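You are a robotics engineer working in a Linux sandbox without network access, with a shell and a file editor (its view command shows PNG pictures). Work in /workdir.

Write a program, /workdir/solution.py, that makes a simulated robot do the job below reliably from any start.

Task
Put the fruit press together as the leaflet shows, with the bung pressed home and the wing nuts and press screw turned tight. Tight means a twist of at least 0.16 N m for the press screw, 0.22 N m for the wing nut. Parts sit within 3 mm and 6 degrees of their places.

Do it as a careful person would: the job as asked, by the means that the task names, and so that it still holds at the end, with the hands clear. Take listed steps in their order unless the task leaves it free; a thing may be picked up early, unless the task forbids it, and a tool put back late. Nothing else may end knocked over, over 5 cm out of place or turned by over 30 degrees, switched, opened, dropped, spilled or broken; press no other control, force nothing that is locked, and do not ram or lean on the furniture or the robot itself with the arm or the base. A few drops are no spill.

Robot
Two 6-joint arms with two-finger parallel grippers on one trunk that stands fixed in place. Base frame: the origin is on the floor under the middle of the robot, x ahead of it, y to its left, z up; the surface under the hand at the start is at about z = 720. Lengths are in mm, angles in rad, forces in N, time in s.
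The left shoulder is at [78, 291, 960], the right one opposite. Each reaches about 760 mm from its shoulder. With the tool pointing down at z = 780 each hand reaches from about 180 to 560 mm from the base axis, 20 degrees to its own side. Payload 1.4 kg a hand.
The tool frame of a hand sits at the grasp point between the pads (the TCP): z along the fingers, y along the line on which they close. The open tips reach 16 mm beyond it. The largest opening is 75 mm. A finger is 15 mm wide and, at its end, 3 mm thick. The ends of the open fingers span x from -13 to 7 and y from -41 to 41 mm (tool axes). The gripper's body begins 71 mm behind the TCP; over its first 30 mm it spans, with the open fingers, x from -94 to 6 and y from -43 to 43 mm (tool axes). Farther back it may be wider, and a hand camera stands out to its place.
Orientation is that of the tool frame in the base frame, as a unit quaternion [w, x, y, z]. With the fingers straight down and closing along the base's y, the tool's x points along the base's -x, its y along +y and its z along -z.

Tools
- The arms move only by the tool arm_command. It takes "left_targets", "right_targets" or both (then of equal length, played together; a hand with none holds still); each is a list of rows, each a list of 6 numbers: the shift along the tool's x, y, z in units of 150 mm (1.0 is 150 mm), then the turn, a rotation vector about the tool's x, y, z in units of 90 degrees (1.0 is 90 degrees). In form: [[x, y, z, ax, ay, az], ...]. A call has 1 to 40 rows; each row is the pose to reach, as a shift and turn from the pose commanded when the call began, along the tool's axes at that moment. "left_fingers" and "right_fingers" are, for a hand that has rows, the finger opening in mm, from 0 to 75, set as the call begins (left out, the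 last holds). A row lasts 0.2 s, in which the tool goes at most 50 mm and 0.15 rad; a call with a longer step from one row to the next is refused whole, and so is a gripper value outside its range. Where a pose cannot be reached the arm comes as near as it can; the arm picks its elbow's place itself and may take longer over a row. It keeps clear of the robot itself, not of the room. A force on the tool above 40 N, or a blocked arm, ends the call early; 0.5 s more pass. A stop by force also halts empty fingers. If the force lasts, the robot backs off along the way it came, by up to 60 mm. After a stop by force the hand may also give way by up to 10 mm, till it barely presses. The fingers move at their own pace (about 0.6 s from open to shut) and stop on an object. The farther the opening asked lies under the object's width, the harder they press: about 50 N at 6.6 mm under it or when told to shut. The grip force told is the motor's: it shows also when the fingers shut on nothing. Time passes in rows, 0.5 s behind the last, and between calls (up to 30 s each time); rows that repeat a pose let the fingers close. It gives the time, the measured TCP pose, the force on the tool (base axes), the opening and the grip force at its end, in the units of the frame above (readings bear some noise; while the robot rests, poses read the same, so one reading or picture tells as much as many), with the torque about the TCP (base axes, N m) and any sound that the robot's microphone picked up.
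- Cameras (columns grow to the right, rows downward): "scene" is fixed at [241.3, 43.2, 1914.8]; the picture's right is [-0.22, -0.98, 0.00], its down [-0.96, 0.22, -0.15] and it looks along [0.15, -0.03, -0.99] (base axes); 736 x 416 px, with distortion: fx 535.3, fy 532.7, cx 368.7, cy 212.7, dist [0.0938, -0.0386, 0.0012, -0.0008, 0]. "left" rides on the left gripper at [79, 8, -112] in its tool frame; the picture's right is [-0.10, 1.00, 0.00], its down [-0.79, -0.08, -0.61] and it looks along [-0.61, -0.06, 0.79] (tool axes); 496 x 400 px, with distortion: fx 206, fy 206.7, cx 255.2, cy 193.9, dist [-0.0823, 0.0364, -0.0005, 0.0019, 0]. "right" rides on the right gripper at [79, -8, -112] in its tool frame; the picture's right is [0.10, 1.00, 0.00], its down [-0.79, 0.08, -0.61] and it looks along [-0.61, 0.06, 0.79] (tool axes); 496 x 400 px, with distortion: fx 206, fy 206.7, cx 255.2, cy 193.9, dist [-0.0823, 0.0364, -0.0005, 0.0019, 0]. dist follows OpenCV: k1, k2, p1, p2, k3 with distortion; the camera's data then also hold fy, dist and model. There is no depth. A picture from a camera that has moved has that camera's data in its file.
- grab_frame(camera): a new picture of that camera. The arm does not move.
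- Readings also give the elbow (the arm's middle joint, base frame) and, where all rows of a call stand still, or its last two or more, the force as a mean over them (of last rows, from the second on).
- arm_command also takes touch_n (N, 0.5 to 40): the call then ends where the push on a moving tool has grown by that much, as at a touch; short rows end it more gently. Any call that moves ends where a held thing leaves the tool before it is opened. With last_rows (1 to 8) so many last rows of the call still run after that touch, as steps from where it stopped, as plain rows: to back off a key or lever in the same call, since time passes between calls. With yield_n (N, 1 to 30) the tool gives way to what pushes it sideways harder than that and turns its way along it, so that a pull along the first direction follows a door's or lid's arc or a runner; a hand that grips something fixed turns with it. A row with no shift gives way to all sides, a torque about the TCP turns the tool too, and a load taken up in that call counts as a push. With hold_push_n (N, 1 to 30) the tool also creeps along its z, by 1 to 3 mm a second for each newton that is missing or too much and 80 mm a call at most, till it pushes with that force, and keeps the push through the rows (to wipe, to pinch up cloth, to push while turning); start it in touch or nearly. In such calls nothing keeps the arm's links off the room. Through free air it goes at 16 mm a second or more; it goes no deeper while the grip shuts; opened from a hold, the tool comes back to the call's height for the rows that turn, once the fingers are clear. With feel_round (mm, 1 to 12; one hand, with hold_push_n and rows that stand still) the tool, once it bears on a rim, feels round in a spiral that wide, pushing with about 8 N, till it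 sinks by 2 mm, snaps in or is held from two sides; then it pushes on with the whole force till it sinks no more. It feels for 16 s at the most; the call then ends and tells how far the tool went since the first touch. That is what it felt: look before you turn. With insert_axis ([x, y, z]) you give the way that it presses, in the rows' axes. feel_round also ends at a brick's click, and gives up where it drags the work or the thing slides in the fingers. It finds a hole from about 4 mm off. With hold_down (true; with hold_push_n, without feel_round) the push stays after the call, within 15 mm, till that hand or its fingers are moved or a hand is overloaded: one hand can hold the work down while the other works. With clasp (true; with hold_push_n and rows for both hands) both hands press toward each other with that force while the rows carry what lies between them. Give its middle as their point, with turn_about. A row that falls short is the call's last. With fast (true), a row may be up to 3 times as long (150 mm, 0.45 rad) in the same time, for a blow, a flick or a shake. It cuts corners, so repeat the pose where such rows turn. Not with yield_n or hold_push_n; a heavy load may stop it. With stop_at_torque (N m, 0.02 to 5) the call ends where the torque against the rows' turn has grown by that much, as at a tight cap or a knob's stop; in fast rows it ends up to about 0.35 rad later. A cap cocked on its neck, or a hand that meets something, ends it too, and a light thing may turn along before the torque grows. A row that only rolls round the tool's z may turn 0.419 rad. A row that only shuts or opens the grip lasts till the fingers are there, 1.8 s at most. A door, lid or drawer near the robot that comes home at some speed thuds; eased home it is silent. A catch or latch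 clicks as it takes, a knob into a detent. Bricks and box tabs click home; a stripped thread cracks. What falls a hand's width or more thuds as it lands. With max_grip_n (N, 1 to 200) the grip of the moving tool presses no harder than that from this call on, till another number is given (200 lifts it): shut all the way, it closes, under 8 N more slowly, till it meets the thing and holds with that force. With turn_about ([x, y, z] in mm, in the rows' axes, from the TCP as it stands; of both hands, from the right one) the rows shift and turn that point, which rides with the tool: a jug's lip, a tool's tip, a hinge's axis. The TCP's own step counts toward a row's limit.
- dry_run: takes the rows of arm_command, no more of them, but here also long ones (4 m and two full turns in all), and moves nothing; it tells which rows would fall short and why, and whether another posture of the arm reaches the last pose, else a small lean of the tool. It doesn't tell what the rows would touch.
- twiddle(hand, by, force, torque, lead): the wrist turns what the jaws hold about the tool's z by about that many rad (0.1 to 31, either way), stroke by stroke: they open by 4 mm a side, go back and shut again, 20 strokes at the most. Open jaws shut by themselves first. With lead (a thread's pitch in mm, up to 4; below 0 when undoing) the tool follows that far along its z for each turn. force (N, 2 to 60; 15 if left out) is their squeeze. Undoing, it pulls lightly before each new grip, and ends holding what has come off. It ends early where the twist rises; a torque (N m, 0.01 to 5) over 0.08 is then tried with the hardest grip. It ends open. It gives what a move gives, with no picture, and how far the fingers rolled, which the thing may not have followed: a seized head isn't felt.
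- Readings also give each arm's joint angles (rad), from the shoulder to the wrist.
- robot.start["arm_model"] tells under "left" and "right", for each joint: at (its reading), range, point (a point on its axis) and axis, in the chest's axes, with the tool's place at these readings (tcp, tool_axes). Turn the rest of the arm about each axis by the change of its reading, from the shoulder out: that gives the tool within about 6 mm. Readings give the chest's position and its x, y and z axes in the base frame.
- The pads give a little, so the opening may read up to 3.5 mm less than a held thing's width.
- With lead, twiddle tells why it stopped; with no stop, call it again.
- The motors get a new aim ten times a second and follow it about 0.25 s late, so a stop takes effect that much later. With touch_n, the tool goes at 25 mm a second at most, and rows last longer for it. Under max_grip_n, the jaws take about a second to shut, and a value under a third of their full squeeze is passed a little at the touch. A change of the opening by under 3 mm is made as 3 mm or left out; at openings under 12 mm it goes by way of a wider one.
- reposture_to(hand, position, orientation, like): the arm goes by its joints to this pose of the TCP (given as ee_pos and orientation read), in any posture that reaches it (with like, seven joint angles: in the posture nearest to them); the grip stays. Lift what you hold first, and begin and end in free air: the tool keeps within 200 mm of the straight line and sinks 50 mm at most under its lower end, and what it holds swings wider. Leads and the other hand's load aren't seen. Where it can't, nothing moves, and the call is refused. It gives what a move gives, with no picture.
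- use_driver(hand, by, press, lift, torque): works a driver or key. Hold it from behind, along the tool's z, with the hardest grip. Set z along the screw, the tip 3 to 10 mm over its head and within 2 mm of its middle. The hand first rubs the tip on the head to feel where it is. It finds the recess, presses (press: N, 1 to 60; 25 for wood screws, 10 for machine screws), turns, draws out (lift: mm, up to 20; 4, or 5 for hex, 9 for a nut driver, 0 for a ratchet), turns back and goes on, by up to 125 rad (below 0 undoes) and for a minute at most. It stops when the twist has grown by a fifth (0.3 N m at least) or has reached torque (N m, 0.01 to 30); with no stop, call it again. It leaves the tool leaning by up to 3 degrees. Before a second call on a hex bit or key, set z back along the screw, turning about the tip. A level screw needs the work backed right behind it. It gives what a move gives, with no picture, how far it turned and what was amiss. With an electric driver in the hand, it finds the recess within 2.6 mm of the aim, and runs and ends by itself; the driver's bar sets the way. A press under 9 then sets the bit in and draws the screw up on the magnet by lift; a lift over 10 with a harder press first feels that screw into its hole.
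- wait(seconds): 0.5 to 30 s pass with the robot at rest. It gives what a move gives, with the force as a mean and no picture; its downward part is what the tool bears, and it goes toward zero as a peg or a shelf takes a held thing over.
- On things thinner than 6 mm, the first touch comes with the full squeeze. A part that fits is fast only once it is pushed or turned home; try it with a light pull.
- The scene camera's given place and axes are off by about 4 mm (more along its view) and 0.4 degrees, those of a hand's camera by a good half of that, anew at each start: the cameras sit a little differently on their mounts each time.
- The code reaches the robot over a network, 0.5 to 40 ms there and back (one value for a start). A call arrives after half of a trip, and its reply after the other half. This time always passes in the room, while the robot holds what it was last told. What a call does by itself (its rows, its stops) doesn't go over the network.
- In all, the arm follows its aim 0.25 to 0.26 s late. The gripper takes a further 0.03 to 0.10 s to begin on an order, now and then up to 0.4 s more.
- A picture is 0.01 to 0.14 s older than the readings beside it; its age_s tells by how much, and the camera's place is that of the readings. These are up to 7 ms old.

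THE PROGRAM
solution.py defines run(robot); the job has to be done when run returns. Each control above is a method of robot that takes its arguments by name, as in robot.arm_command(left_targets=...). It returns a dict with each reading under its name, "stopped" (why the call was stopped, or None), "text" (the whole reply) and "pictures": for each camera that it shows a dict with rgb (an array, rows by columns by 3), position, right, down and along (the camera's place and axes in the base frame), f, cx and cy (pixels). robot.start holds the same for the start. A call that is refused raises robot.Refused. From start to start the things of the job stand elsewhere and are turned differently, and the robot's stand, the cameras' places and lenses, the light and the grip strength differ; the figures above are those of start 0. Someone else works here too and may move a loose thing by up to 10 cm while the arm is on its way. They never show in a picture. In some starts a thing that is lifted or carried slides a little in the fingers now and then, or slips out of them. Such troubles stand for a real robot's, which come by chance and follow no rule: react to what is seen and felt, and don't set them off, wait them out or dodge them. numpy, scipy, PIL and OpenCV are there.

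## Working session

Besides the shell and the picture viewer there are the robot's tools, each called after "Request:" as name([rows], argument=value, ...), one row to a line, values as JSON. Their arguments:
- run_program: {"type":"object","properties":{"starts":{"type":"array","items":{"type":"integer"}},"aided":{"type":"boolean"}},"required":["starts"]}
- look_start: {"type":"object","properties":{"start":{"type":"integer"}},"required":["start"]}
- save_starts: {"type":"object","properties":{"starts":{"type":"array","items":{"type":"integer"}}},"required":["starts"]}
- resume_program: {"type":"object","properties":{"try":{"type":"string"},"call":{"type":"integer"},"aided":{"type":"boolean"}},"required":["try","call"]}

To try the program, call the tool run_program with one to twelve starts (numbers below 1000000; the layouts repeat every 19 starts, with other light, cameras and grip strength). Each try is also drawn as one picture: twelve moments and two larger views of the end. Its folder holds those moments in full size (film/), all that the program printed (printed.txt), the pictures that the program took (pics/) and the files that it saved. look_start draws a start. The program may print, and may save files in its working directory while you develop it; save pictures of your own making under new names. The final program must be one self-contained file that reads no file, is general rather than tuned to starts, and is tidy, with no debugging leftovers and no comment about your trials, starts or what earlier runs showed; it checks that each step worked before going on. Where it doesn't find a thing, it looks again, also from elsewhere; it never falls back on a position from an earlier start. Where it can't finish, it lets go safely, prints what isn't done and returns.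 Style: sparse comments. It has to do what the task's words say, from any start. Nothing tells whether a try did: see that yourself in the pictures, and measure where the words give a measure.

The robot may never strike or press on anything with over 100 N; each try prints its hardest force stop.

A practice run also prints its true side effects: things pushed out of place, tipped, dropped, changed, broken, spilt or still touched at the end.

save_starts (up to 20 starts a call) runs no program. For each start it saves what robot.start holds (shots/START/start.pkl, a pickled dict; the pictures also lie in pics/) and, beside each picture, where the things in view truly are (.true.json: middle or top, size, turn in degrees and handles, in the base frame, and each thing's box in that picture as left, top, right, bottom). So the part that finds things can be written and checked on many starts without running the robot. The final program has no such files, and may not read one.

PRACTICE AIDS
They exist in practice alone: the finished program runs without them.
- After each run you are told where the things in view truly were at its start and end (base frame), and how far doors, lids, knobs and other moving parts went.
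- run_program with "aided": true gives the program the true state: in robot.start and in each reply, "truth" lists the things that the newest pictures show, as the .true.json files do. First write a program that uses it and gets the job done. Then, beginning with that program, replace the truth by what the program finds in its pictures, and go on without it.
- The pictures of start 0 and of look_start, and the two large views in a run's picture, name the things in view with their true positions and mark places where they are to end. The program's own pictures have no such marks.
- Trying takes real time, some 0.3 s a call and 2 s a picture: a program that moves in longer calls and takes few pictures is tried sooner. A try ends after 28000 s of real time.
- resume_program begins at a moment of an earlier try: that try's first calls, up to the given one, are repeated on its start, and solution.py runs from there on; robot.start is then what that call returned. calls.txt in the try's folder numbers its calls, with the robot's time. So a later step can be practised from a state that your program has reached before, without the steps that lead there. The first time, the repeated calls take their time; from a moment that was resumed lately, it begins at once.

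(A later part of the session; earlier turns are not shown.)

```bash
cd /workdir; cat src/a_geometry.py src/b_kinematics.py src/c_shape.py
```

```text
"""Assembles the fruit press: bung, strainer, cage, staves, ram, beam, wing nuts, press screw."""
import itertools

import cv2
import numpy as np
from scipy.spatial import ConvexHull
from scipy.spatial.transform import Rotation

TABLE = 720.0
UP = np.array([0.0, 0.0, 1.0])


class Failed(Exception):
    """A step did not work."""


# ---------------------------------------------------------------- geometry

def turn(w):
    return Rotation.from_rotvec(w).as_matrix()


def angle_axis(R):
    return Rotation.from_matrix(R).as_rotvec()


def rx(deg):
    return turn(np.multiply.outer(np.radians(deg), [1, 0, 0]))


def ry(deg):
    return turn(np.multiply.outer(np.radians(deg), [0, 1, 0]))


def rz(deg):
    return turn(np.multiply.outer(np.radians(deg), [0, 0, 1]))


def pose(R=np.eye(3), p=(0, 0, 0)):
    M = np.zeros(np.broadcast_shapes(np.shape(R)[:-2], np.shape(p)[:-1]) + (4, 4))
    M[..., :3, :3], M[..., :3, 3], M[..., 3, 3] = R, p, 1
    return M


def shift(x=0.0, y=0.0, z=0.0):
    return pose(p=(x, y, z))


def on_table(x, y, yaw=0.0, z=0.0):
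    return pose(rz(yaw), (x, y, TABLE + z))


def inv(M):
    return np.linalg.inv(M)


def carry(M, points):
    moved = np.asarray(points, float) @ np.swapaxes(M[..., :3, :3], -1, -2)
    return moved + (M[:3, 3] if M.ndim == 2 else M[..., None, :3, 3])


def nudge(d):
    return pose(turn(d[..., 3:]), d[..., :3])


def offset(M):
    return np.concatenate([M[..., :3, 3], angle_axis(M[..., :3, :3])], -1)


def between(A, B, t):
    """The pose at the fraction t of the way from A to B."""
    return A @ nudge(np.multiply.outer(t, offset(inv(A) @ B)))


def unit(v):
    return v / np.maximum(np.linalg.norm(v, axis=-1, keepdims=True), 1e-12)


def heading(v):
    return np.degrees(np.arctan2(v[1], v[0]))


def wrap(deg, period=360.0):
    return (deg + period / 2) % period - period / 2


def slant(M):
    return np.degrees(np.arccos(np.clip(M[2, 2], -1, 1)))


def pointing(yaw, tilt):
    """Fingers down, then leaned by tilt towards the heading yaw; they close level."""
    return rz(yaw) @ ry(-tilt) @ np.diag([-1.0, 1.0, -1.0])


def ngon(r, n, start=0.0):
    a = start + np.arange(n) * 2 * np.pi / n
    return r * np.c_[np.cos(a), np.sin(a)]


def rect(w, h, x=0.0, y=0.0):
    return np.array([[-w, -h], [w, -h], [w, h], [-w, h]]) / 2 + [x, y]


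def at_height(xy, z):
    return np.c_[xy, np.full(len(xy), float(z))]


def skew(v):
    return np.cross(np.eye(3), np.asarray(v)[..., None, :])


def spaced(n):
    return (np.arange(n) + 0.5) / max(n, 1) * 0.8 + 0.1


def grid(*axes):
    return np.stack(np.meshgrid(*axes, indexing="ij"), -1).reshape(-1, len(axes))


def span(half, step):
    return np.linspace(-half, half, 2 * int(np.ceil(half / step)) + 1)


def displaced(M, d):
    """M shifted by d[:3] and turned about its origin by d[3:], in base axes."""
    return pose(turn(d[..., 3:]) @ M[:3, :3], M[:3, 3] + d[..., :3])


def displacement(A, B):
    spin = angle_axis(B[..., :3, :3] @ np.swapaxes(A[..., :3, :3], -1, -2))
    return np.concatenate([B[..., :3, 3] - A[..., :3, 3], spin], -1)


def spread(x=0.0, y=0.0, z=0.0, ax=0.0, ay=0.0, az=0.0):
    """How far a pose may be off, in mm and degrees, as the columns of a matrix."""
    sizes = np.r_[x, y, z, np.radians([ax, ay, az])]
    return np.diag(sizes)[:, sizes > 0]


def spread_about(frame, M, **sizes):
    """The spread of the pose M, given along and about the axes of another frame."""
    R, lever = frame[:3, :3], skew(M[:3, 3] - frame[:3, 3])
    return np.block([[R, -lever @ R], [0 * R, R]]) @ spread(**sizes)


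# ---------------------------------------------------------------- kinematics

JOINTS = [0, 1, 3, 4, 5, 6]
UPRIGHT = np.array([0, 0, 0, 0, np.pi / 2, 0])


class Chain:
    """The arm's joints as the controller knows them."""

    def __init__(self, start, side):
        model = start["arm_model"][side]
        chest = np.round(start["chest position"], -1)
        self.zero = np.array(model["at"])[JOINTS]
        self.limits = np.array(model["range"])[JOINTS]
        self.points = np.array(model["point"])[JOINTS] + chest
        self.axes = unit(np.array(model["axis"])[JOINTS])
        R = Rotation.from_matrix(np.array(model["tool_axes"]).T).as_matrix()
        self.tool = pose(R, np.array(model["tcp"]) + chest)
        self.cross = skew(self.axes)
        self.cross2 = self.cross @ self.cross
        tool, points, axes = self.frames(UPRIGHT)
        self.shoulder = np.r_[points[0, :2], points[1, 2]]
        self.hand = np.sign(axes[0, 2])
        self.lead = points[1, 0] - points[0, 0]
        self.links = np.linalg.norm(np.diff(points[1:4], axis=0), axis=1)
        self.crook = np.arctan2(*(points[3] - points[2])[::2])
        self.neck = points[4, 2] - points[3, 2]
        self.wrist = np.array([points[3, 0] - tool[0, 3], 0, points[4, 2] - tool[2, 3], 1])

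    def frames(self, q):
        """Tool pose, joint points and joint axes, for any stack of joint readings."""
        d = (np.asarray(q) - self.zero)[..., None, None]
        steps = np.eye(3) + np.sin(d) * self.cross + (1 - np.cos(d)) * self.cross2
        R, p = np.broadcast_to(np.eye(3), steps.shape[:-3] + (3, 3)), 0.0
        points, axes = [], []
        for j in range(6):
            points.append(R @ self.points[j] + p)
            axes.append(R @ self.axes[j])
            R = R @ steps[..., j, :, :]
            p = points[-1] - R @ self.points[j]
        return pose(R, p) @ self.tool, np.stack(points, -2), np.stack(axes, -2)

    def fk(self, q):
        return self.frames(q)[0]

    def jacobian(self, q, point=None):
        M, points, axes = self.frames(q)
        point = M[..., :3, 3] if point is None else point
        lever = np.cross(axes, point[..., None, :] - points)
        return np.swapaxes(np.concatenate([lever, axes], -1), -1, -2)

    def ik(self, goals):
        """Joint angles for a stack of tool poses; out of reach, the elbow is bent the wrong way."""
        wx, wy, wz = np.moveaxis((goals @ self.wrist)[..., :3] - self.shoulder, -1, 0)
        swing = np.arctan2(wy, wx)
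        c, s = np.cos(swing)[..., None], np.sin(swing)[..., None]
        out = c * goals[..., 0, :3] + s * goals[..., 1, :3]
        side = c * goals[..., 1, :3] - s * goals[..., 0, :3]
        pitch = np.arctan2(-out[..., 2], -goals[..., 2, 2]) + np.pi
        r = np.hypot(wx, wy) - self.lead - self.neck * np.sin(pitch)
        h = wz - self.neck * np.cos(pitch)
        a, b = self.links
        fold = (r * r + h * h - a * a - b * b) / (2 * a * b)
        bend = np.arccos(np.clip(fold, -1, 1))
        lift = np.arctan2(r, h) - np.arctan2(b * np.sin(bend), a + b * np.cos(bend))
        elbow = bend - self.crook - np.maximum(fold - 1, 0)
        yaw = np.pi / 2 - self.hand * np.arcsin(np.clip(side[..., 2], -1, 1))
        roll = self.hand * np.arctan2(side[..., 0], side[..., 1])
        return np.stack([self.hand * swing, lift, elbow, pitch - lift - elbow, yaw, roll], -1)

    def margin(self, q):
        """Least angle left to a joint's end; a nearly straight elbow counts as one."""
        room = np.minimum(q - self.limits[:, 0], self.limits[:, 1] - q)
        return np.minimum(room.min(-1), q[..., 2] - 0.42)

    def loads(self, q):
        """The weight of the hand and the links as a torque on each joint, N m."""
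        M, points, axes = self.frames(q)
        shoulder, elbow, wrist = (points[..., j, :] for j in (1, 2, 3))
        masses = ((0.35, (M @ (-44, 0, -165, 1))[..., :3], 6), (0.6, (M @ (-40, 0, -95, 1))[..., :3], 6),
                  (0.4, wrist, 3), (0.9, (elbow + wrist) / 2, 3), (1.3, (shoulder + elbow) / 2, 2))
        return sum(-9.81e-3 * kg * np.cross(axes, centre[..., None, :] - points)[..., 2] * (np.arange(6) < joints)
                   for kg, centre, joints in masses)


# ---------------------------------------------------------------- the parts

class Part:
    """A part's edges for the cameras, its solids that hide things, its bulk and its holds."""

    def __init__(self, name, colour, period, face, weight=0.0):
        self.name, self.colour, self.period, self.weight = name, colour, period, weight
        self.points, self.tangents, self.cones, self.solids = [], [], [], []
        self.bulk, self.holds, self.lopsided = [], [], False
        self.rests = [(np.eye(4), period, face)]
        self.frame = np.eye(4)

    def line(self, a, b, n):
        a, b = carry(self.frame, [a, b])
        self.points.append(a + np.outer(spaced(n), b - a))
        self.tangents.append(np.tile(unit(b - a), (n, 1)))

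    def loop(self, corners, n):
        for a, b, k in zip(corners, np.roll(corners, -1, 0), np.resize(n, len(corners))):
            self.line(a, b, k)

    def circle(self, z, r, n, x=0.0, y=0.0):
        ring = ngon(1, n, 0.1)
        self.points.append(carry(self.frame, at_height(ring * r + [x, y], z)))
        self.tangents.append(at_height(ring[:, ::-1] * [-1, 1], 0) @ self.frame[:3, :3].T)

    def solid(self, outline, z0, z1, top=None):
        top = outline if top is None else top
        self.solids.append(carry(self.frame, np.r_[at_height(outline, z0), at_height(top, z1)]))

    def prism(self, outline, z0, z1, around, upright):
        self.solid(outline, z0, z1)
        self.loop(at_height(outline, z0), around)
        self.loop(at_height(outline, z1), around)
        for corner in outline:
            self.line([*corner, z0], [*corner, z1], upright)

    def cone(self, z0, z1, r0, r1, n, x=0.0, y=0.0):
        self.solid(ngon(r0, 16) + [x, y], z0, z1, ngon(r1, 16) + [x, y])
        if n:
            self.cones.append((*carry(self.frame, [[x, y, z0], [x, y, z1]]), r0, r1, n))

    def box(self, w, h, z0, z1, x=0.0, y=0.0, corner=0.0, wall=1e3):
        centre = self.frame @ shift(x, y, (z0 + z1) / 2)
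        self.bulk.append((centre, (w / 2, h / 2, (z1 - z0) / 2, corner, wall)))

    def drum(self, r, z0, z1, x=0.0, y=0.0, wall=1e3):
        self.box(2 * r, 2 * r, z0, z1, x, y, r, wall)

    def rod(self, r, z0, z1, n, ends, x=0.0, y=0.0):
        self.cone(z0, z1, r, r, n, x, y)
        self.drum(r, z0, z1, x, y)
        for z, k in zip((z0, z1), ends):
            if k:
                self.circle(z, r, k, x, y)

    def slab(self, w, h, z0, z1, around, upright, x=0.0, y=0.0):
        self.prism(rect(w, h, x, y), z0, z1, around, upright)
        self.box(w, h, z0, z1, x, y)

    def hold(self, centre, yaws, width, cost=0.0):
        """The pads may close on centre, along each of these headings."""
        self.holds += [(self.frame @ pose(rz(yaw - 90), centre), width, cost) for yaw in yaws]

    def rest(self, R, period, face):
        """A way to lie on the table; face is the height at which it shows most."""
        corners = np.vstack(self.solids) @ R.T
        low, high = corners.min(0), corners.max(0)
        self.rests.append((pose(R, -np.r_[(low + high)[:2] / 2, low[2]]), period, face))

    def finish(self):
        self.points, self.tangents = np.vstack(self.points), np.vstack(self.tangents)
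        self.planes = [np.unique(ConvexHull(v).equations.round(4), axis=0) for v in self.solids]
        self.centres = np.array([(v.min(0) + v.max(0)) / 2 for v in self.solids])
        self.radii = np.array([np.linalg.norm(v - c, axis=1).max() for v, c in zip(self.solids, self.centres)])
        corners = np.vstack(self.solids)
        self.corners = corners[ConvexHull(corners).vertices]
        self.middle = (corners.min(0) + corners.max(0)) / 2
        self.size = np.linalg.norm(corners - self.middle, axis=1).max()
        rng, areas = np.random.default_rng(0), np.array([ConvexHull(v).area for v in self.solids])
        picks = rng.choice(len(areas), 60, p=areas / areas.sum())
        self.spots = np.array([rng.dirichlet(np.full(len(self.solids[k]), 0.15)) @ self.solids[k] for k in picks])
        return self

    def edges(self, eye):
        """Edge points and directions, with the outlines of round parts as seen from eye."""
        points, tangents = [self.points], [self.tangents]
        for a, b, r0, r1, n in self.cones:
            z = unit(b - a)
            height = (eye - a) @ z
            out = eye - a - height * z
            c = np.clip((r0 + (r1 - r0) * height / np.linalg.norm(b - a)) / np.linalg.norm(out), -1, 1)
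            for side in (-1, 1):
                radial = c * unit(out) + side * np.sqrt(1 - c * c) * np.cross(z, unit(out))
                p, q = a + r0 * radial, b + r1 * radial
                points.append(p + np.outer(spaced(n), q - p))
                tangents.append(np.tile(unit(q - p), (n, 1)))
        return np.vstack(points), np.vstack(tangents)

    def hides(self, eye, points):
        sight = points - eye
        near = pierced(sight, self.centres - eye, self.radii)
        hidden = np.zeros(len(points), bool)
        for k in np.flatnonzero(near.any(0)):
            rays, planes = np.flatnonzero(near[:, k] & ~hidden), self.planes[k]
            rate = sight[rays] @ planes[:, :3].T
            t = -(planes[:, :3] @ eye + planes[:, 3] + 0.3) / np.where(np.abs(rate) < 1e-9, 1e-9, rate)
            enter = np.where(rate <= -1e-9, t, 0).max(1, initial=0)
            hidden[rays] = enter < np.where(rate > -1e-9, t, 1).min(1, initial=1)
        return hidden


def pierced(sight, centres, radii):
    """Which lines of sight from the origin pass through which balls."""
    along = np.clip(unit(sight) @ centres.T, 0, np.linalg.norm(sight, axis=1)[:, None])
    return (centres ** 2).sum(1) + along * (along - 2 * unit(sight) @ centres.T) < radii ** 2


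FLOOR, SHOULDER, STUD_TOP = 26.0, 154.0, 184.0
POST, PIN, DRAIN = 100.0, 73.0, -76.4
SLOTS = [pose(rz(15 + 30 * k)) @ shift(56) for k in range(12)]
POCKETS = [shift(44 * i, 42 * j, 4) for i in (-1, 0, 1) for j in (1.5, 0.5, -0.5, -1.5)]
AROUND = np.arange(0, 180, 15)


def make_base():
    base = Part("base", "steel", 360, 30)
    base.rod(92.4, 19, FLOOR, 0, (48, 0))
    base.circle(37.5, 92.4, 48)
    base.circle(37.5, 88.7, 48)
    base.drum(92.4, 18, 37.5, wall=4)
    outer, inner = ngon(92.4, 24), ngon(88.7, 24)
    for k in range(24):
        base.solid(np.array([outer[k], outer[k - 1], inner[k], inner[k - 1]]), FLOOR, 37.5)
    base.circle(FLOOR, 6.5, 16, x=DRAIN)
    for y in (-PIN, 0, PIN):
        base.rod(3.1, FLOOR, FLOOR + 17, 3, (0, 0), y=y)
    for side in (-1, 1):
        base.rod(7, 16.5, SHOULDER, 16, (0, 8), y=side * POST)
        base.rod(4, SHOULDER, STUD_TOP, 5, (0, 6), y=side * POST)
        base.slab(46, 49.5, 0, 16.5, 6, 2, y=side * 94.75)
    base.slab(176, 41, 0, 15.5, [0, 6], 2)
    return base.finish()


def make_leaflet():
    leaflet = Part("leaflet", "cream", 360, 0)
    leaflet.frame = pose(ry(30))
    leaflet.loop(np.array([[0, -210, 0], [0, 210, 0], [0, 210, 297], [0, -210, 297.0]]), [24, 16])
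    for y, z in grid(np.arange(-175, 176, 70), [0, 100, 200]):
        leaflet.solid(rect(2, 76, 1, y), z - 4, z + 100)
    leaflet.box(60, 426, 0, 300, 28)
    return leaflet.finish()


def make_rack():
    rack = Part("rack", "brown", 180, 29)
    rack.slab(131.6, 175.7, 0, 29, 16, 3)
    return rack.finish()


def make_block():
    block = Part("block", "brown", 90, 45)
    block.slab(51.6, 51.6, 0, 50, 6, 5)
    block.circle(50, 7.3, 8)
    return block.finish()


def make_stave():
    stave = Part("stave", "wood", 180, 50)
    stave.slab(10, 20, 2, 96, [0, 2], 8)
    for z0, z1 in ((96, 98), (2, 0)):
        stave.solid(rect(10, 20), z0, z1, rect(7, 17))
        stave.loop(at_height(rect(7, 17), z1), [2, 5])
    stave.box(7, 17, 0, 98)
    stave.hold((0, 0, 88), [90], 20)
    stave.hold((0, 0, 88), [0], 10)
    stave.rests = []
    stave.rest(ry(90), 180, 9)
    stave.rest(rx(90), 180, 15)
    return stave.finish()


def make_beam():
    beam = Part("cross beam", "red", 180, 14, 2.0)
    beam.slab(232, 32, 0, 15.5, [24, 4], 2)
    beam.rod(14.1, 15.5, 26, 1, (0, 20))
    beam.circle(26, 7.2, 12)
    for x in (-POST, POST):
        beam.circle(15.5, 4.6, 12, x=x)
    beam.hold((0, 0, 10), [90], 32)
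    return beam.finish()


def make_cage():
    cage = Part("basket cage", "red", 180, 45, 2.6)
    slope = np.tan(np.radians(15))
    rib = np.array([[50.5, 10.7], [61.4, 10.7]])
    rib = np.r_[rib, (rib[::-1] * [1, -1]) @ rz(30)[:2, :2].T]
    for k in range(12):
        cage.frame = pose(rz(15 + 30 * k))
        for z0, z1 in ((0, 13), (59.7, 72)):
            cage.solid(rib, z0, z1)
            for a, b in ((47, 50.5), (61.4, 65.1)):
                cage.solid(np.array([[a, -a * slope], [a, a * slope], [b, b * slope], [b, -b * slope]]), z0, z1)
            for r, z in itertools.product((47, 65.1), (z0, z1)):
                cage.line([r, -r * slope, z], [r, r * slope, z], 2)
            cage.loop(at_height(rect(10.9, 21.4, 55.95), z1 - 0.5), [1, 2])
        if k % 3 == 2:
            cage.prism(rib, 13, 59.7, 0, 4)
        cage.hold((56, 0, 66), [0], 18.1)
    cage.frame = np.eye(4)
    cage.drum(66.5, 0, 72, wall=19.5)
    for x in (-PIN, PIN):
        cage.rod(9, 0, 6, 0, (12, 12), x=x)
        cage.circle(6, 4.5, 12, x=x)
    return cage.finish()


def make_strainer():
    strainer = Part("strainer disc", "steel", 0, 4, 0.8)
    strainer.rod(45.3, 0, 3.4, 0, (0, 48))
    strainer.rod(17, 3.4, 20, 3, (20, 20))
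    strainer.circle(20, 3.8, 10)
    strainer.hold((0, 0, 14), AROUND, 34)
    return strainer.finish()


def make_ram():
    ram = Part("press ram", "wood", 0, 15, 1.0)
    ram.rod(45.4, 0, 15.6, 2, (40, 40))
    ram.rod(14.8, 15.6, 88, 10, (0, 20))
    ram.hold((0, 0, 76), AROUND, 29.6)
    return ram.finish()


def make_bung():
    bung = Part("bung", "cream", 0, 12)
    profile = ((0, 4.8), (1.5, 6.1), (7.2, 6.1), (7.3, 9), (11, 9), (14.7, 7.2), (21.6, 7.2), (25.4, 9), (31.6, 9))
    for ((z0, r0), (z1, r1)), n in zip(zip(profile, profile[1:]), (0, 3, 0, 2, 2, 3, 2, 3)):
        bung.cone(z0, z1, r0, r1, n)
    for z, r, n in ((0, 4.8, 10), (7.2, 9, 14), (31.6, 8.6, 14)):
        bung.circle(z, r, n)
    bung.drum(6.1, 0, 7.2)
    bung.drum(9, 7.2, 31.6)
    bung.hold((0, 0, 27.5), AROUND, 18)
    bung.rests, bung.lopsided = [], True
    bung.rest(ry(90), 360, 11)
    return bung.finish()


def make_nut():
    nut = Part("wing nut", "brass", 180, 12)
    nut.rod(8.4, 0, 11, 3, (14, 14))
    nut.circle(0, 4.5, 8)
    nut.circle(11, 4.5, 8)
    wing = np.array([[9, 0.5], [20, 11], [20, 18], [17, 21], [12, 19.3], [7, 10.5]])
    for yaw in (0, 180):
        nut.frame = pose(rz(yaw) @ rx(90))
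        nut.prism(wing, -1.8, 1.8, [5, 3, 2, 3, 4, 0], 0)
        nut.box(11, 16, -1.8, 1.8, 14.5, 13)
    nut.frame = np.eye(4)
    nut.hold((0, 0, 14.5), [0], 40)
    nut.rest(rx(90), 360, 10)
    return nut.finish()


def make_screw():
    screw = Part("press screw", "black", 180, 96, 1.0)
    screw.rod(6, 0, 80, 16, (8, 0))
    screw.rod(10.8, 80, 102, 4, (16, 16))
    screw.hold((0, 0, 92), [90], 21.6)
    for yaw in (0, 180):
        screw.frame = pose(rz(yaw) @ ry(90), (0, 0, 92.4))
        screw.rod(6.4, 10, 42, 8, (0, 10))
    screw.frame = np.eye(4)
    return screw.finish()


class Thing:
    """A part in the room. It may ride on another thing or in a hand."""

    def __init__(self, part, local=None, holder=None):
        self.part, self.local, self.holder = part, local, holder
        self.last_seen = self.last_place = None

    @property
    def found(self):
        return self.local is not None and (not isinstance(self.holder, Thing) or self.holder.found)

    @property
    def pose(self):
        return self.local if self.holder is None else self.holder.pose @ self.local

    @property
    def middle(self):
        return carry(self.pose, self.part.middle)

    def put(self, where, holder=None):
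        self.holder = holder
        self.local = where if holder is None else inv(holder.pose) @ where

    def lose(self):
        self.last_seen, self.last_place = self.middle, (self.local, self.holder)
        self.local = self.holder = None

    def rides(self, other):
        return self is other or isinstance(self.holder, Thing) and self.holder.rides(other)
```

```bash
cd /workdir; cat src/d_arm.py src/f_plan.py
```

```text
# ---------------------------------------------------------------- the arms

STIFFNESS = np.array([80.0, 80.0, 80.0, 9.5, 9.5, 9.5])
FRICTION = np.radians([0.38, 0.42, 0.42, 0.61, 0.68, 0.65])
# Angles for each N m of load: the friction that it adds, and by how much the motors overbear it.
RUB = np.radians([0.107, 0.107, 0.107, 0.55, 0.8, 0.7])
YIELD = np.radians([0, 0.018, 0.035, 0.05, 0.64, 0])
TRAIL = np.radians([0.2, 0.07, 0.03, 0.04, 0.1, 0.06])
PLAY = np.radians([0, 0, 0, 0.13, 0.12, 0.2])
FLEX = np.radians([0, 0, 0, 0.42, 0, 0])
DROOP = np.radians([0, 0.3, 0.1, 0, 0, 0])


def finger_balls():
    """x, y, z and radius, with y from the pad."""
    balls = []
    for z in (14.5, 11, 7, 3, -2, -8, -15, -24, -35, -47):
        r = np.interp(-z, [-16, 0, 20, 40, 55], [2.6, 5, 12, 20, 26]) / 2
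        far = np.interp(-z, [-16, 0, 18, 35, 48], [-5, -15, -35, -60, -94])
        n = min(int((8 - far) / (2 * r)) + 1, 5)
        balls += [(x, r, z, r) for x in np.linspace(far + r, 8 - r, n)]
    return np.array(balls)


FINGER = np.r_[finger_balls(), [(x, 17, -68, 15) for x in (-80, -55, -30, -5)]]
PALM = np.array([(x, y, -74, 15) for x in (-80, -55, -30, -5) for y in (-32, -11, 11, 32)]
                + [(-44, 0, z, 33) for z in (-105, -130, -155)])


def camera_pose(picture):
    axes = np.array([picture["right"], picture["down"], picture["along"]]).T
    return pose(Rotation.from_matrix(axes).as_matrix(), picture["position"])


class Mount:
    """The fixed camera's error of place, learnt from what it sees."""

    jitter = spread(0.05, 0.05, 0.05, 0.003, 0.003, 0.003)

    def __init__(self, picture):
        self.side = "scene"
        self.given = camera_pose(picture)
        self.errors = np.zeros(6)
        self.doubt = np.diag(np.r_[4, 4, 6, np.radians([0.3] * 3)] ** 2)

    def camera(self, q, errors):
        return displaced(self.given, errors)


class Arm:
    """An arm with soft joints. Its errors of stand, joints and camera are learnt from its pictures."""

    jitter = spread(0.8, 0.8, 0.8, 0.12, 0.12, 0.12)

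    def __init__(self, robot, side):
        self.robot, self.side = robot, side
        self.sign = 1 if side == "left" else -1
        self.chain = Chain(robot.start, side)
        self.errors = np.radians(-0.6) * np.eye(17)[4]
        self.doubt = np.diag(np.r_[6, 6, 6, np.radians([0.65, 0.65, 0.35, 0.15, 0.25, 1.9, 1.5, 2.5]),
                                   2, 2, 2, np.radians([0.15, 0.15, 0.15])] ** 2)
        self.way, self.slack, self.sag = np.zeros(6), np.zeros(6), np.zeros(6)
        self.friction = FRICTION.copy()
        self.note(robot.start)
        self.aim = self.motors.copy()
        self.lens = inv(self.chain.fk(self.motors)) @ camera_pose(robot.start["pictures"][side])
        x, y, z = self.lens[:3, 3]
        self.stalk = np.array([(s * x, y, z - 9, 8) for s in (0, 0.2, 0.4, 0.6, 0.8)] + [(x + 8, y, z - 9, 17)])
        self.correction = np.eye(4)
        self.cargo = None
        self.aligned = False

    def note(self, reply):
        q = np.array(reply[self.side + "_joint angles"])[JOINTS]
        J, rounding = self.chain.jacobian(q)[:3], reply[self.side + "_ee_pos"] - self.chain.fk(q)[:3, 3]
        self.motors = q + J.T @ np.linalg.solve(J @ J.T + 5e3 * np.eye(3), rounding)
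        self.gap = reply[self.side + "_finger_gap"]
        self.force = np.array(reply.get(self.side + "_mean force", reply[self.side + "_contact_force"]))
        self.torque = np.array(reply[self.side + "_ft_torque"])

    @property
    def q(self):
        return self.motors - TRAIL * self.slack

    @property
    def pose(self):
        return self.tool(self.q)

    @property
    def foot(self):
        """The middle of the underside of the held thing, in the tool frame."""
        return self.cargo.local[:3, 3]

    def stand(self, errors):
        centre = pose(p=self.chain.shoulder)
        return centre @ nudge(errors[:6]) @ inv(centre)

    def bend(self, q, errors):
        load = self.chain.loads(q)
        return np.r_[0, errors[6:11]] + DROOP + FLEX * load + PLAY * np.tanh(load / 0.05)

    def camera(self, q, errors):
        return self.stand(errors) @ self.chain.fk(q + self.bend(q, errors)) @ self.lens @ nudge(errors[11:])

    def tool(self, q):
        return self.correction @ self.stand(self.errors) @ self.chain.fk(q + self.bend(q, self.errors))

    def solve(self, goals, exact=True):
        links = self.chain.ik(inv(self.correction @ self.stand(self.errors)) @ goals)
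        q = links - np.r_[0, self.errors[6:11]]
        for _ in range(2 * exact):
            q = links - self.bend(q, self.errors)
        return q

    def hand_balls(self, gap):
        """Balls that fill the hand, in the tool frame, for one or more openings."""
        half = np.asarray(gap, float)[..., None, None] / 2
        finger = FINGER + half * [0, 1, 0, 0]
        fixed = np.broadcast_to(np.r_[PALM, self.stalk], finger.shape[:-2] + (len(PALM) + len(self.stalk), 4))
        return np.concatenate([finger, finger * [1, -1, 1, 1], fixed], -2)

    def link_balls(self, q):
        points = carry(self.stand(self.errors), self.chain.frames(q)[1])
        shoulder, elbow, wrist, yaw, roll = (points[..., j, :] for j in range(1, 6))
        centres = [a + t * (b - a) for a, b in ((shoulder, elbow), (elbow, wrist)) for t in (0.2, 0.4, 0.6, 0.8, 1)]
        centres = np.stack(centres + [(wrist + yaw) / 2, yaw, roll], -2)
        return np.concatenate([centres, np.full(centres.shape[:-1] + (1,), 42.0)], -1)

    def balls(self, q, gap):
        hand = self.hand_balls(gap)
        centres = carry(self.tool(q), hand[..., :3])
        radii = np.broadcast_to(hand[..., 3:], centres.shape[:-1] + (1,))
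        return np.concatenate([np.concatenate([centres, radii], -1), self.link_balls(q)], -2)

    def send(self, aims, fingers=None, **options):
        """Plays joint aims as rows."""
        poses = [self.chain.fk(self.aim)]
        for goal in self.chain.fk(np.array(aims)):
            step = offset(inv(poses[-1]) @ goal)
            n = int(max(np.linalg.norm(step[:3]) / 48, np.linalg.norm(step[3:]) / 0.145)) + 1
            poses += list(between(poses[-1], goal, np.arange(1, n + 1) / n))
        if fingers is not None:
            options[self.side + "_fingers"] = float(np.clip(fingers, 0, 75))
        for i in range(0, len(poses) - 1, 40):
            rows = offset(inv(poses[i]) @ np.array(poses[i + 1:i + 41])) / np.repeat([150, np.pi / 2], 3)
            reply = self.robot.arm_command(**{self.side + "_targets": rows.tolist()}, **options)
            self.note(reply)
            if reply["stopped"] or any("reach" in key for key in reply):
                self.reset()
                raise Failed("the arm was stopped")
        self.aim = np.array(aims[-1])

    def reset(self):
        """Tells the arm to stay where it is, so that its aim is known again."""
        self.aim, self.way = self.motors.copy(), np.zeros(6)
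        here = self.chain.fk(self.aim)
        try:
            self.note(self.robot.reposture_to(
                hand=self.side, position=here[:3, 3].tolist(), like=np.insert(self.aim, 2, 0).tolist(),
                orientation=np.roll(Rotation.from_matrix(here[:3, :3]).as_quat(), 1).tolist()))
        except self.robot.Refused:
            pass

    def strain(self, path, point, force, torque=(0, 0, 0)):
        """By how much the joints' aims must lead for a point of the tool to bear on something."""
        levers = self.chain.jacobian(path, carry(self.chain.fk(path), [point])[:, 0])
        return np.r_[np.multiply(force, 1e-3), torque] @ levers / STIFFNESS

    def follow(self, path, push=None, free=True, rest=1, **options):
        """Goes through joint poses, one a row, leading the joints by their friction, the load and the push."""
        path = np.array(list(path) + [path[-1]] * rest)
        before, loads, strain = self.motors, self.chain.loads(path), np.zeros_like(path)
        if self.cargo:
            strain += self.strain(path, carry(self.cargo.local, self.cargo.part.middle), self.cargo.part.weight * UP)
        if push:
            strain += self.strain(path, *push)
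        aims = path + self.sag + strain - YIELD * loads
        leads = self.friction + TRAIL + RUB * np.abs(strain * STIFFNESS - loads)
        for aim, lead, step in zip(aims, leads, np.diff(path, axis=0, prepend=[self.q])):
            self.way = np.clip(self.way + step / 0.001, -1, 1)
            aim += self.way * lead
        recent = np.r_[[self.q], path][-rest - 6:]
        travelled = np.abs(recent[-1] - recent[0]) > 0.015
        self.send(aims, **options)
        self.slack = np.where(travelled, self.way, np.clip(self.slack + (self.motors - before) / TRAIL, -1, 1))
        dbg_weigh(self, path, travelled, free)
        if free:
            short = np.clip(path[-1] - self.q, -0.015, 0.015) * (np.abs(self.way) > 0.99)
            self.sag = np.clip(0.9 * self.sag + 0.3 * short, -0.012, 0.012)
            self.friction += 0.06 * travelled * self.way * short

    def sweep(self, corners, pace=40.0, **options):
        """Goes through corners in joint space, easing in and out."""
        corners = np.array([self.q, *corners])
        fine = np.vstack([np.linspace(a, b, 12, endpoint=False) for a, b in zip(corners, corners[1:])] + [corners[-1:]])
        poses = self.chain.fk(fine)
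        steps = offset(inv(poses[:-1]) @ poses[1:])
        rows = np.maximum(np.linalg.norm(steps[:, :3], axis=1), 300 * np.linalg.norm(steps[:, 3:], axis=1)) / pace
        length = np.r_[0, np.cumsum(rows + 1e-9)]
        n = int(length[-1] + 2.5)
        speed = np.minimum(1, np.minimum((np.arange(n) + 1) / 2, (n - np.arange(n)) / 3.5))
        marks = np.cumsum(speed) / speed.sum() * length[-1]
        self.follow(np.transpose([np.interp(marks, length, joint) for joint in fine.T]), **options)

    def line(self, goal, pace=12.0, **options):
        path = self.solve(between(self.pose, goal, np.linspace(0.25, 1, 4)))
        if self.chain.margin(path).min() < -0.1:
            raise Failed("the way is out of reach")
        self.sweep(path, pace, **options)

    def miss(self, goal, point=(0, 0, 0)):
        return carry(goal, point) - carry(self.pose, point)

    def settle(self, goal, within=0.8, point=(0, 0, 0), tries=4, free=True):
        """Creeps on till the point of the tool is where the goal has it."""
        for _ in range(tries):
            error = np.r_[self.miss(goal, point), displacement(self.pose, goal)[3:]] * np.repeat([1, 80], 3)
            if np.linalg.norm(error[:2]) < within and np.abs(error[2:]).max() < 2 * within:
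                return
            J = self.chain.jacobian(self.q, carry(self.pose, point)) * np.repeat([1, 80], 3)[:, None]
            options = []
            for used in itertools.product((False, True), repeat=6):
                step = np.zeros(6)
                step[list(used)] = np.linalg.lstsq(J[:, list(used)], error, rcond=None)[0]
                left = ((error - J @ step) ** 2 @ [1, 1, 0.25, 1, 1, 1]
                        + (0.002 * J[:, list(used)]).T ** 2 @ [1, 1, 0.25, 1, 1, 1] @ np.ones(sum(used)))
                options.append((left, step))
            step = min(options, key=lambda option: option[0])[1]
            if not step.any():
                return
            self.way[step == 0] *= 0.5
            self.follow([self.q + step], free=free, rest=2)

    def relax(self, fingers=None):
        """Takes the spring out of the joints."""
        self.way = np.zeros(6)
        self.send([self.motors + self.sag - YIELD * self.chain.loads(self.q)] * 2, fingers)

    def fingers(self, opening):
        self.send([self.aim], opening)


# ---------------------------------------------------------------- planning

# Where on the pads a part is taken (tool x and z), and what that costs.
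BITES = ((-2, 3, 0.0), (0, 8, 0.15), (3, 11.5, 0.5), (0, 11.5, 0.5))
NO_WAY = 1e3
ABOVE_ALL = TABLE + 135


class Grasps:
    """All ways to hold a part: tool poses in its frame."""

    def __init__(self, part, room, arm):
        poses, widths, costs = [], [], []
        spins = pose(pointing(0, np.arange(-180, 180, 5.0)))
        for (frame, width, cost), flip, (x, z, extra) in itertools.product(part.holds, (0, 180), BITES):
            ways = frame @ pose(rz(flip)) @ spins @ shift(-x, 0, -z)
            hand = arm.hand_balls(width + 10)
            balls = np.concatenate([carry(ways, hand[:, :3]), np.tile(hand[:, 3:], (len(ways), 1, 1))], -1)
            ways = ways[room.clearance(balls, [Thing(part, np.eye(4))], 3, floor=False) > 2.5]
            poses += list(ways)
            widths += [width] * len(ways)
            costs += [cost + extra] * len(ways)
        self.poses, self.widths, self.costs = np.array(poses), np.array(widths), np.array(costs)


class Stop:
    """A pose in which a part is put down or taken up. It is reached from above, the last way (entry) in touch."""

    def __init__(self, local, on=None, entry=0.0, lands=None, cost=0.0, spare=8.0):
        self.local, self.on, self.entry, self.cost, self.spare = local, on, entry, cost, spare
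        self.lands = lands

    @property
    def where(self):
        return self.local if self.on is None else self.on.pose @ self.local

    @property
    def rise(self):
        return max(self.entry + 24, ABOVE_ALL - self.where[2, 3])


class Planner:
    def __init__(self, room):
        self.room, self.grasps = room, {}
        trunk = Part("trunk", None, 0, 0)
        trunk.slab(300, 800, 0, 215, 0, 0, x=-20)
        self.fixtures = [Thing(trunk.finish(), on_table(0, 0))]

    def obstacles(self, *apart):
        return [thing for thing in self.room.known() if thing not in apart] + self.fixtures

    def clearance(self, arm, q, gap):
        """How far the arm and its load keep from all things, and from the height to which any loose thing reaches."""
        balls = arm.balls(q, gap)[..., :-13, :]
        links = arm.link_balls(q)[..., 5:, :]
        if arm.cargo:
            part = arm.cargo.part
            points = carry(arm.tool(q) @ arm.cargo.local, np.r_[part.corners, part.spots])
            balls = np.concatenate([balls, np.concatenate([points, 0 * points[..., :1]], -1)], -2)
        balls = np.concatenate([balls, links], -2)
        above = (balls[..., 2] - balls[..., 3]).min(-1) - ABOVE_ALL + 45
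        return np.minimum(self.room.clearance(balls, self.obstacles(arm.cargo), 30.0), above)

    def route(self, arm, goal, gap):
        """Corners of a way in joint space that keeps off everything."""
        start, lift = arm.q, np.array([0, -1, 0, 1, 0, 0.0])
        low, high = arm.chain.limits.T + [[0.08], [-0.08]]
        rooms = self.clearance(arm, np.array([start, goal]), gap)
        ends = arm.chain.fk(np.array([start, goal]))

        def clear(corners, most):
            for a, b in zip([start, *corners], corners):
                path = np.linspace(a, b, int(np.abs(b - a).max() / 0.05) + 3)
                apart = np.linalg.norm(arm.chain.fk(path)[:, None, :2, 3] - ends[:, :2, 3], axis=-1)
                need = np.minimum((rooms - 2 + 0.15 * apart).min(1), most)
                if (self.clearance(arm, path, gap) < need).any():
                    return False
            return True

        def length(corners):
            return np.linalg.norm(np.diff([start, *corners], axis=0) * [3, 3, 2, 1, 1, 0.7], axis=1).sum()

        def climbs(q):
            straight = arm.chain.ik(pose(p=np.outer([40, 80, 120], UP)) @ arm.chain.fk(q))
            steps = [[]] + [list(straight[:k + 1]) for k in np.flatnonzero(arm.chain.margin(straight) > 0.03)]
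            return steps + [way + [np.clip([q, *way][-1] + by * lift, low, high)] for way in steps[:3] for by in (0.12, 0.3)]

        rng, ups, downs = np.random.default_rng(0), climbs(start), [way[::-1] + [goal] for way in climbs(goal)]
        ways = sorted((up + down for up in ups for down in downs), key=length)
        middles = np.clip((start + goal) / 2 + 0.35 * lift + rng.normal(0, [0.25, 0.25, 0.3, 0.4, 0.3, 0.5], (120, 6)), low, high)
        ways += sorted((ups[rng.integers(len(ups))] + [q] + downs[rng.integers(len(downs))]
                        for q in middles[middles[:, 2] > 0.5]), key=length)
        for most, corners in itertools.product((22, 10), ways):
            if clear(corners, most):
                return corners
        raise Failed("no free way for the arm")

    def way_out(self, thing):
        """The least shift along the table after which the thing can be lifted past what overhangs it."""
        points, others = carry(thing.pose, thing.part.points), self.obstacles(thing)
        if thing.holder is None:
            for distance in (0, 8, 16, 24, 32, 40):
                shifts = at_height(ngon(distance, 12), 0)
                lifts = (points + shifts[:, None])[:, None] + np.outer(np.arange(3, 45, 8), UP)[:, None]
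                rooms = [self.room.room_at(lift.reshape(-1, 3), others) for lift in lifts[:12 if distance else 1]]
                if max(rooms) > (3 if distance else 0):
                    return shifts[np.argmax(rooms)]
        return np.zeros(3)

    def reach_cost(self, arm, tools, rise):
        cost = 0.0
        for height in (0, rise):
            margin = arm.chain.margin(arm.solve(shift(z=height) @ tools, exact=False))
            cost = np.maximum(cost, np.where(margin < 0.07, NO_WAY, 4 * np.maximum(0.35 - margin, 0) ** 2 / 0.35))
        return cost

    def crowd_cost(self, arm, tools, gaps, stop, apart):
        """What the nearness of other things costs on the way straight up from these tool poses."""
        cost = np.zeros(len(tools))
        for height in np.r_[0, np.arange(12, stop.rise + 20, 25).clip(None, stop.rise)]:
            open_ = np.flatnonzero(cost < NO_WAY)
            if len(open_):
                q = arm.solve(shift(z=height) @ tools[open_], exact=False)
                balls = arm.balls(q, gaps[open_])
                room = self.room.clearance(np.delete(balls, np.s_[-13:-8], 1), self.obstacles(*apart), 20, floor=False)
                floor = (balls[..., 2] - balls[..., 3]).min(1) - TABLE
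                price = 1.5 * (1 - room / 20) ** 3 + np.maximum(1 - floor / 4, 0)
                cost[open_] = np.maximum(cost[open_], np.where((room < 0.8) | (floor < 0), NO_WAY, price))
        return cost

    def plan(self, thing, goals, middles, arms, taste=None):
        """The first carry of the cheapest chain of carries: its cost, arm, grasp, width and where it ends."""
        if thing.part not in self.grasps:
            self.grasps[thing.part] = Grasps(thing.part, self.room, arms[0])
        grasps = self.grasps[thing.part]
        poses, widths, costs = grasps.poses, grasps.widths, grasps.costs
        holder = thing.holder if thing.holder in arms else None
        if holder:
            poses, widths, costs = np.r_[poses, [inv(thing.local)]], np.r_[widths, holder.gap + 2], np.r_[costs, 0]
        n = len(poses)
        stops = [Stop(thing.pose, spare=14), *middles, *goals]
        ends = np.arange(len(stops)) > len(middles)
        puts = [stop.where for stop in stops]
        takes = [where if stop.lands is None else stop.lands for stop, where in zip(stops, puts)]
        edge = np.array([[8, 0, 16, 1], [-5, 0, 16, 1], [-94, 0, -48, 1], [100, 0, -125, 1.0]]).T

        def first_guess(where, stop):
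            tools = where @ poses
            above = (tools[:, 2] @ edge).min(1) > TABLE - 0.5
            cost = np.full((len(arms), n), NO_WAY)
            for row, arm in zip(cost, arms):
                row[above] = self.reach_cost(arm, tools[above], stop.rise)
            return cost.ravel()

        table = np.full((2, len(stops), len(arms) * n), NO_WAY)
        for i, stop in enumerate(stops):
            if i:
                table[1, i] = first_guess(puts[i], stop) + stop.cost
            if i and not ends[i]:
                table[0, i] = table[1, i] - stop.cost if stop.lands is None else first_guess(takes[i], stop)
            elif i and taste:
                table[1, i] += np.concatenate([taste(arm, puts[i] @ poses) for arm in arms])
        if not holder:
            table[0, 0] = first_guess(takes[0], stops[0])
        checked = table >= NO_WAY
        if holder:
            table[0, 1:, n - 1::n] = NO_WAY
            table[0, 0, arms.index(holder) * n + n - 1] = 0
        holding = np.tile(costs, len(arms)) + 2.0
        for _ in range(400):
            reached, chains = np.where(np.arange(len(stops)), NO_WAY, 0.0), []
            for _ in range(3 if middles else 1):
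                lifted = reached[:, None] + table[0]
                held = lifted.min(0) + holding
                total = held + table[1]
                reached = total.min(1)
                chains.append((np.where(ends, reached, 2 * NO_WAY), total, lifted))
            last = int(np.argmin([chain[0].min() for chain in chains]))
            cost, i = chains[last][0].min(), chains[last][0].argmin()
            if cost >= NO_WAY:
                return None
            sure = True
            for _, total, lifted in chains[last::-1]:
                g, end = total[i].argmin(), i
                i = lifted[:, g].argmin()
                merit = lifted[i] + holding + table[1, end]
                for side, row in ((0, i), (1, end)):
                    if not checked[side, row, g]:
                        sure = False
                        batch = np.argsort(np.where(checked[side, row], 2 * NO_WAY, merit))[:120]
                        batch = batch[~checked[side, row, batch] & (merit[batch] < NO_WAY)]
                        checked[side, row, batch] = True
                        for k, arm in enumerate(arms):
                            own = batch[batch // n == k]
                            tools = (takes, puts)[side][row] @ poses[own % n]
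                            gaps = widths[own % n] + (stops[row].spare if side else stops[0].spare)
                            table[side, row, own] += self.crowd_cost(arm, tools, gaps, stops[row], [thing])
            if sure:
                dbg("plan", thing.part.name, float(cost), "carries", last + 1, arms[g // n], "tilts", tilt_of(takes[0] @ poses[g % n]), tilt_of(puts[end] @ poses[g % n]), "width", widths[g % n], "to", puts[end])
                return cost, arms[g // n], poses[g % n], widths[g % n], stops[end]
        return None
```

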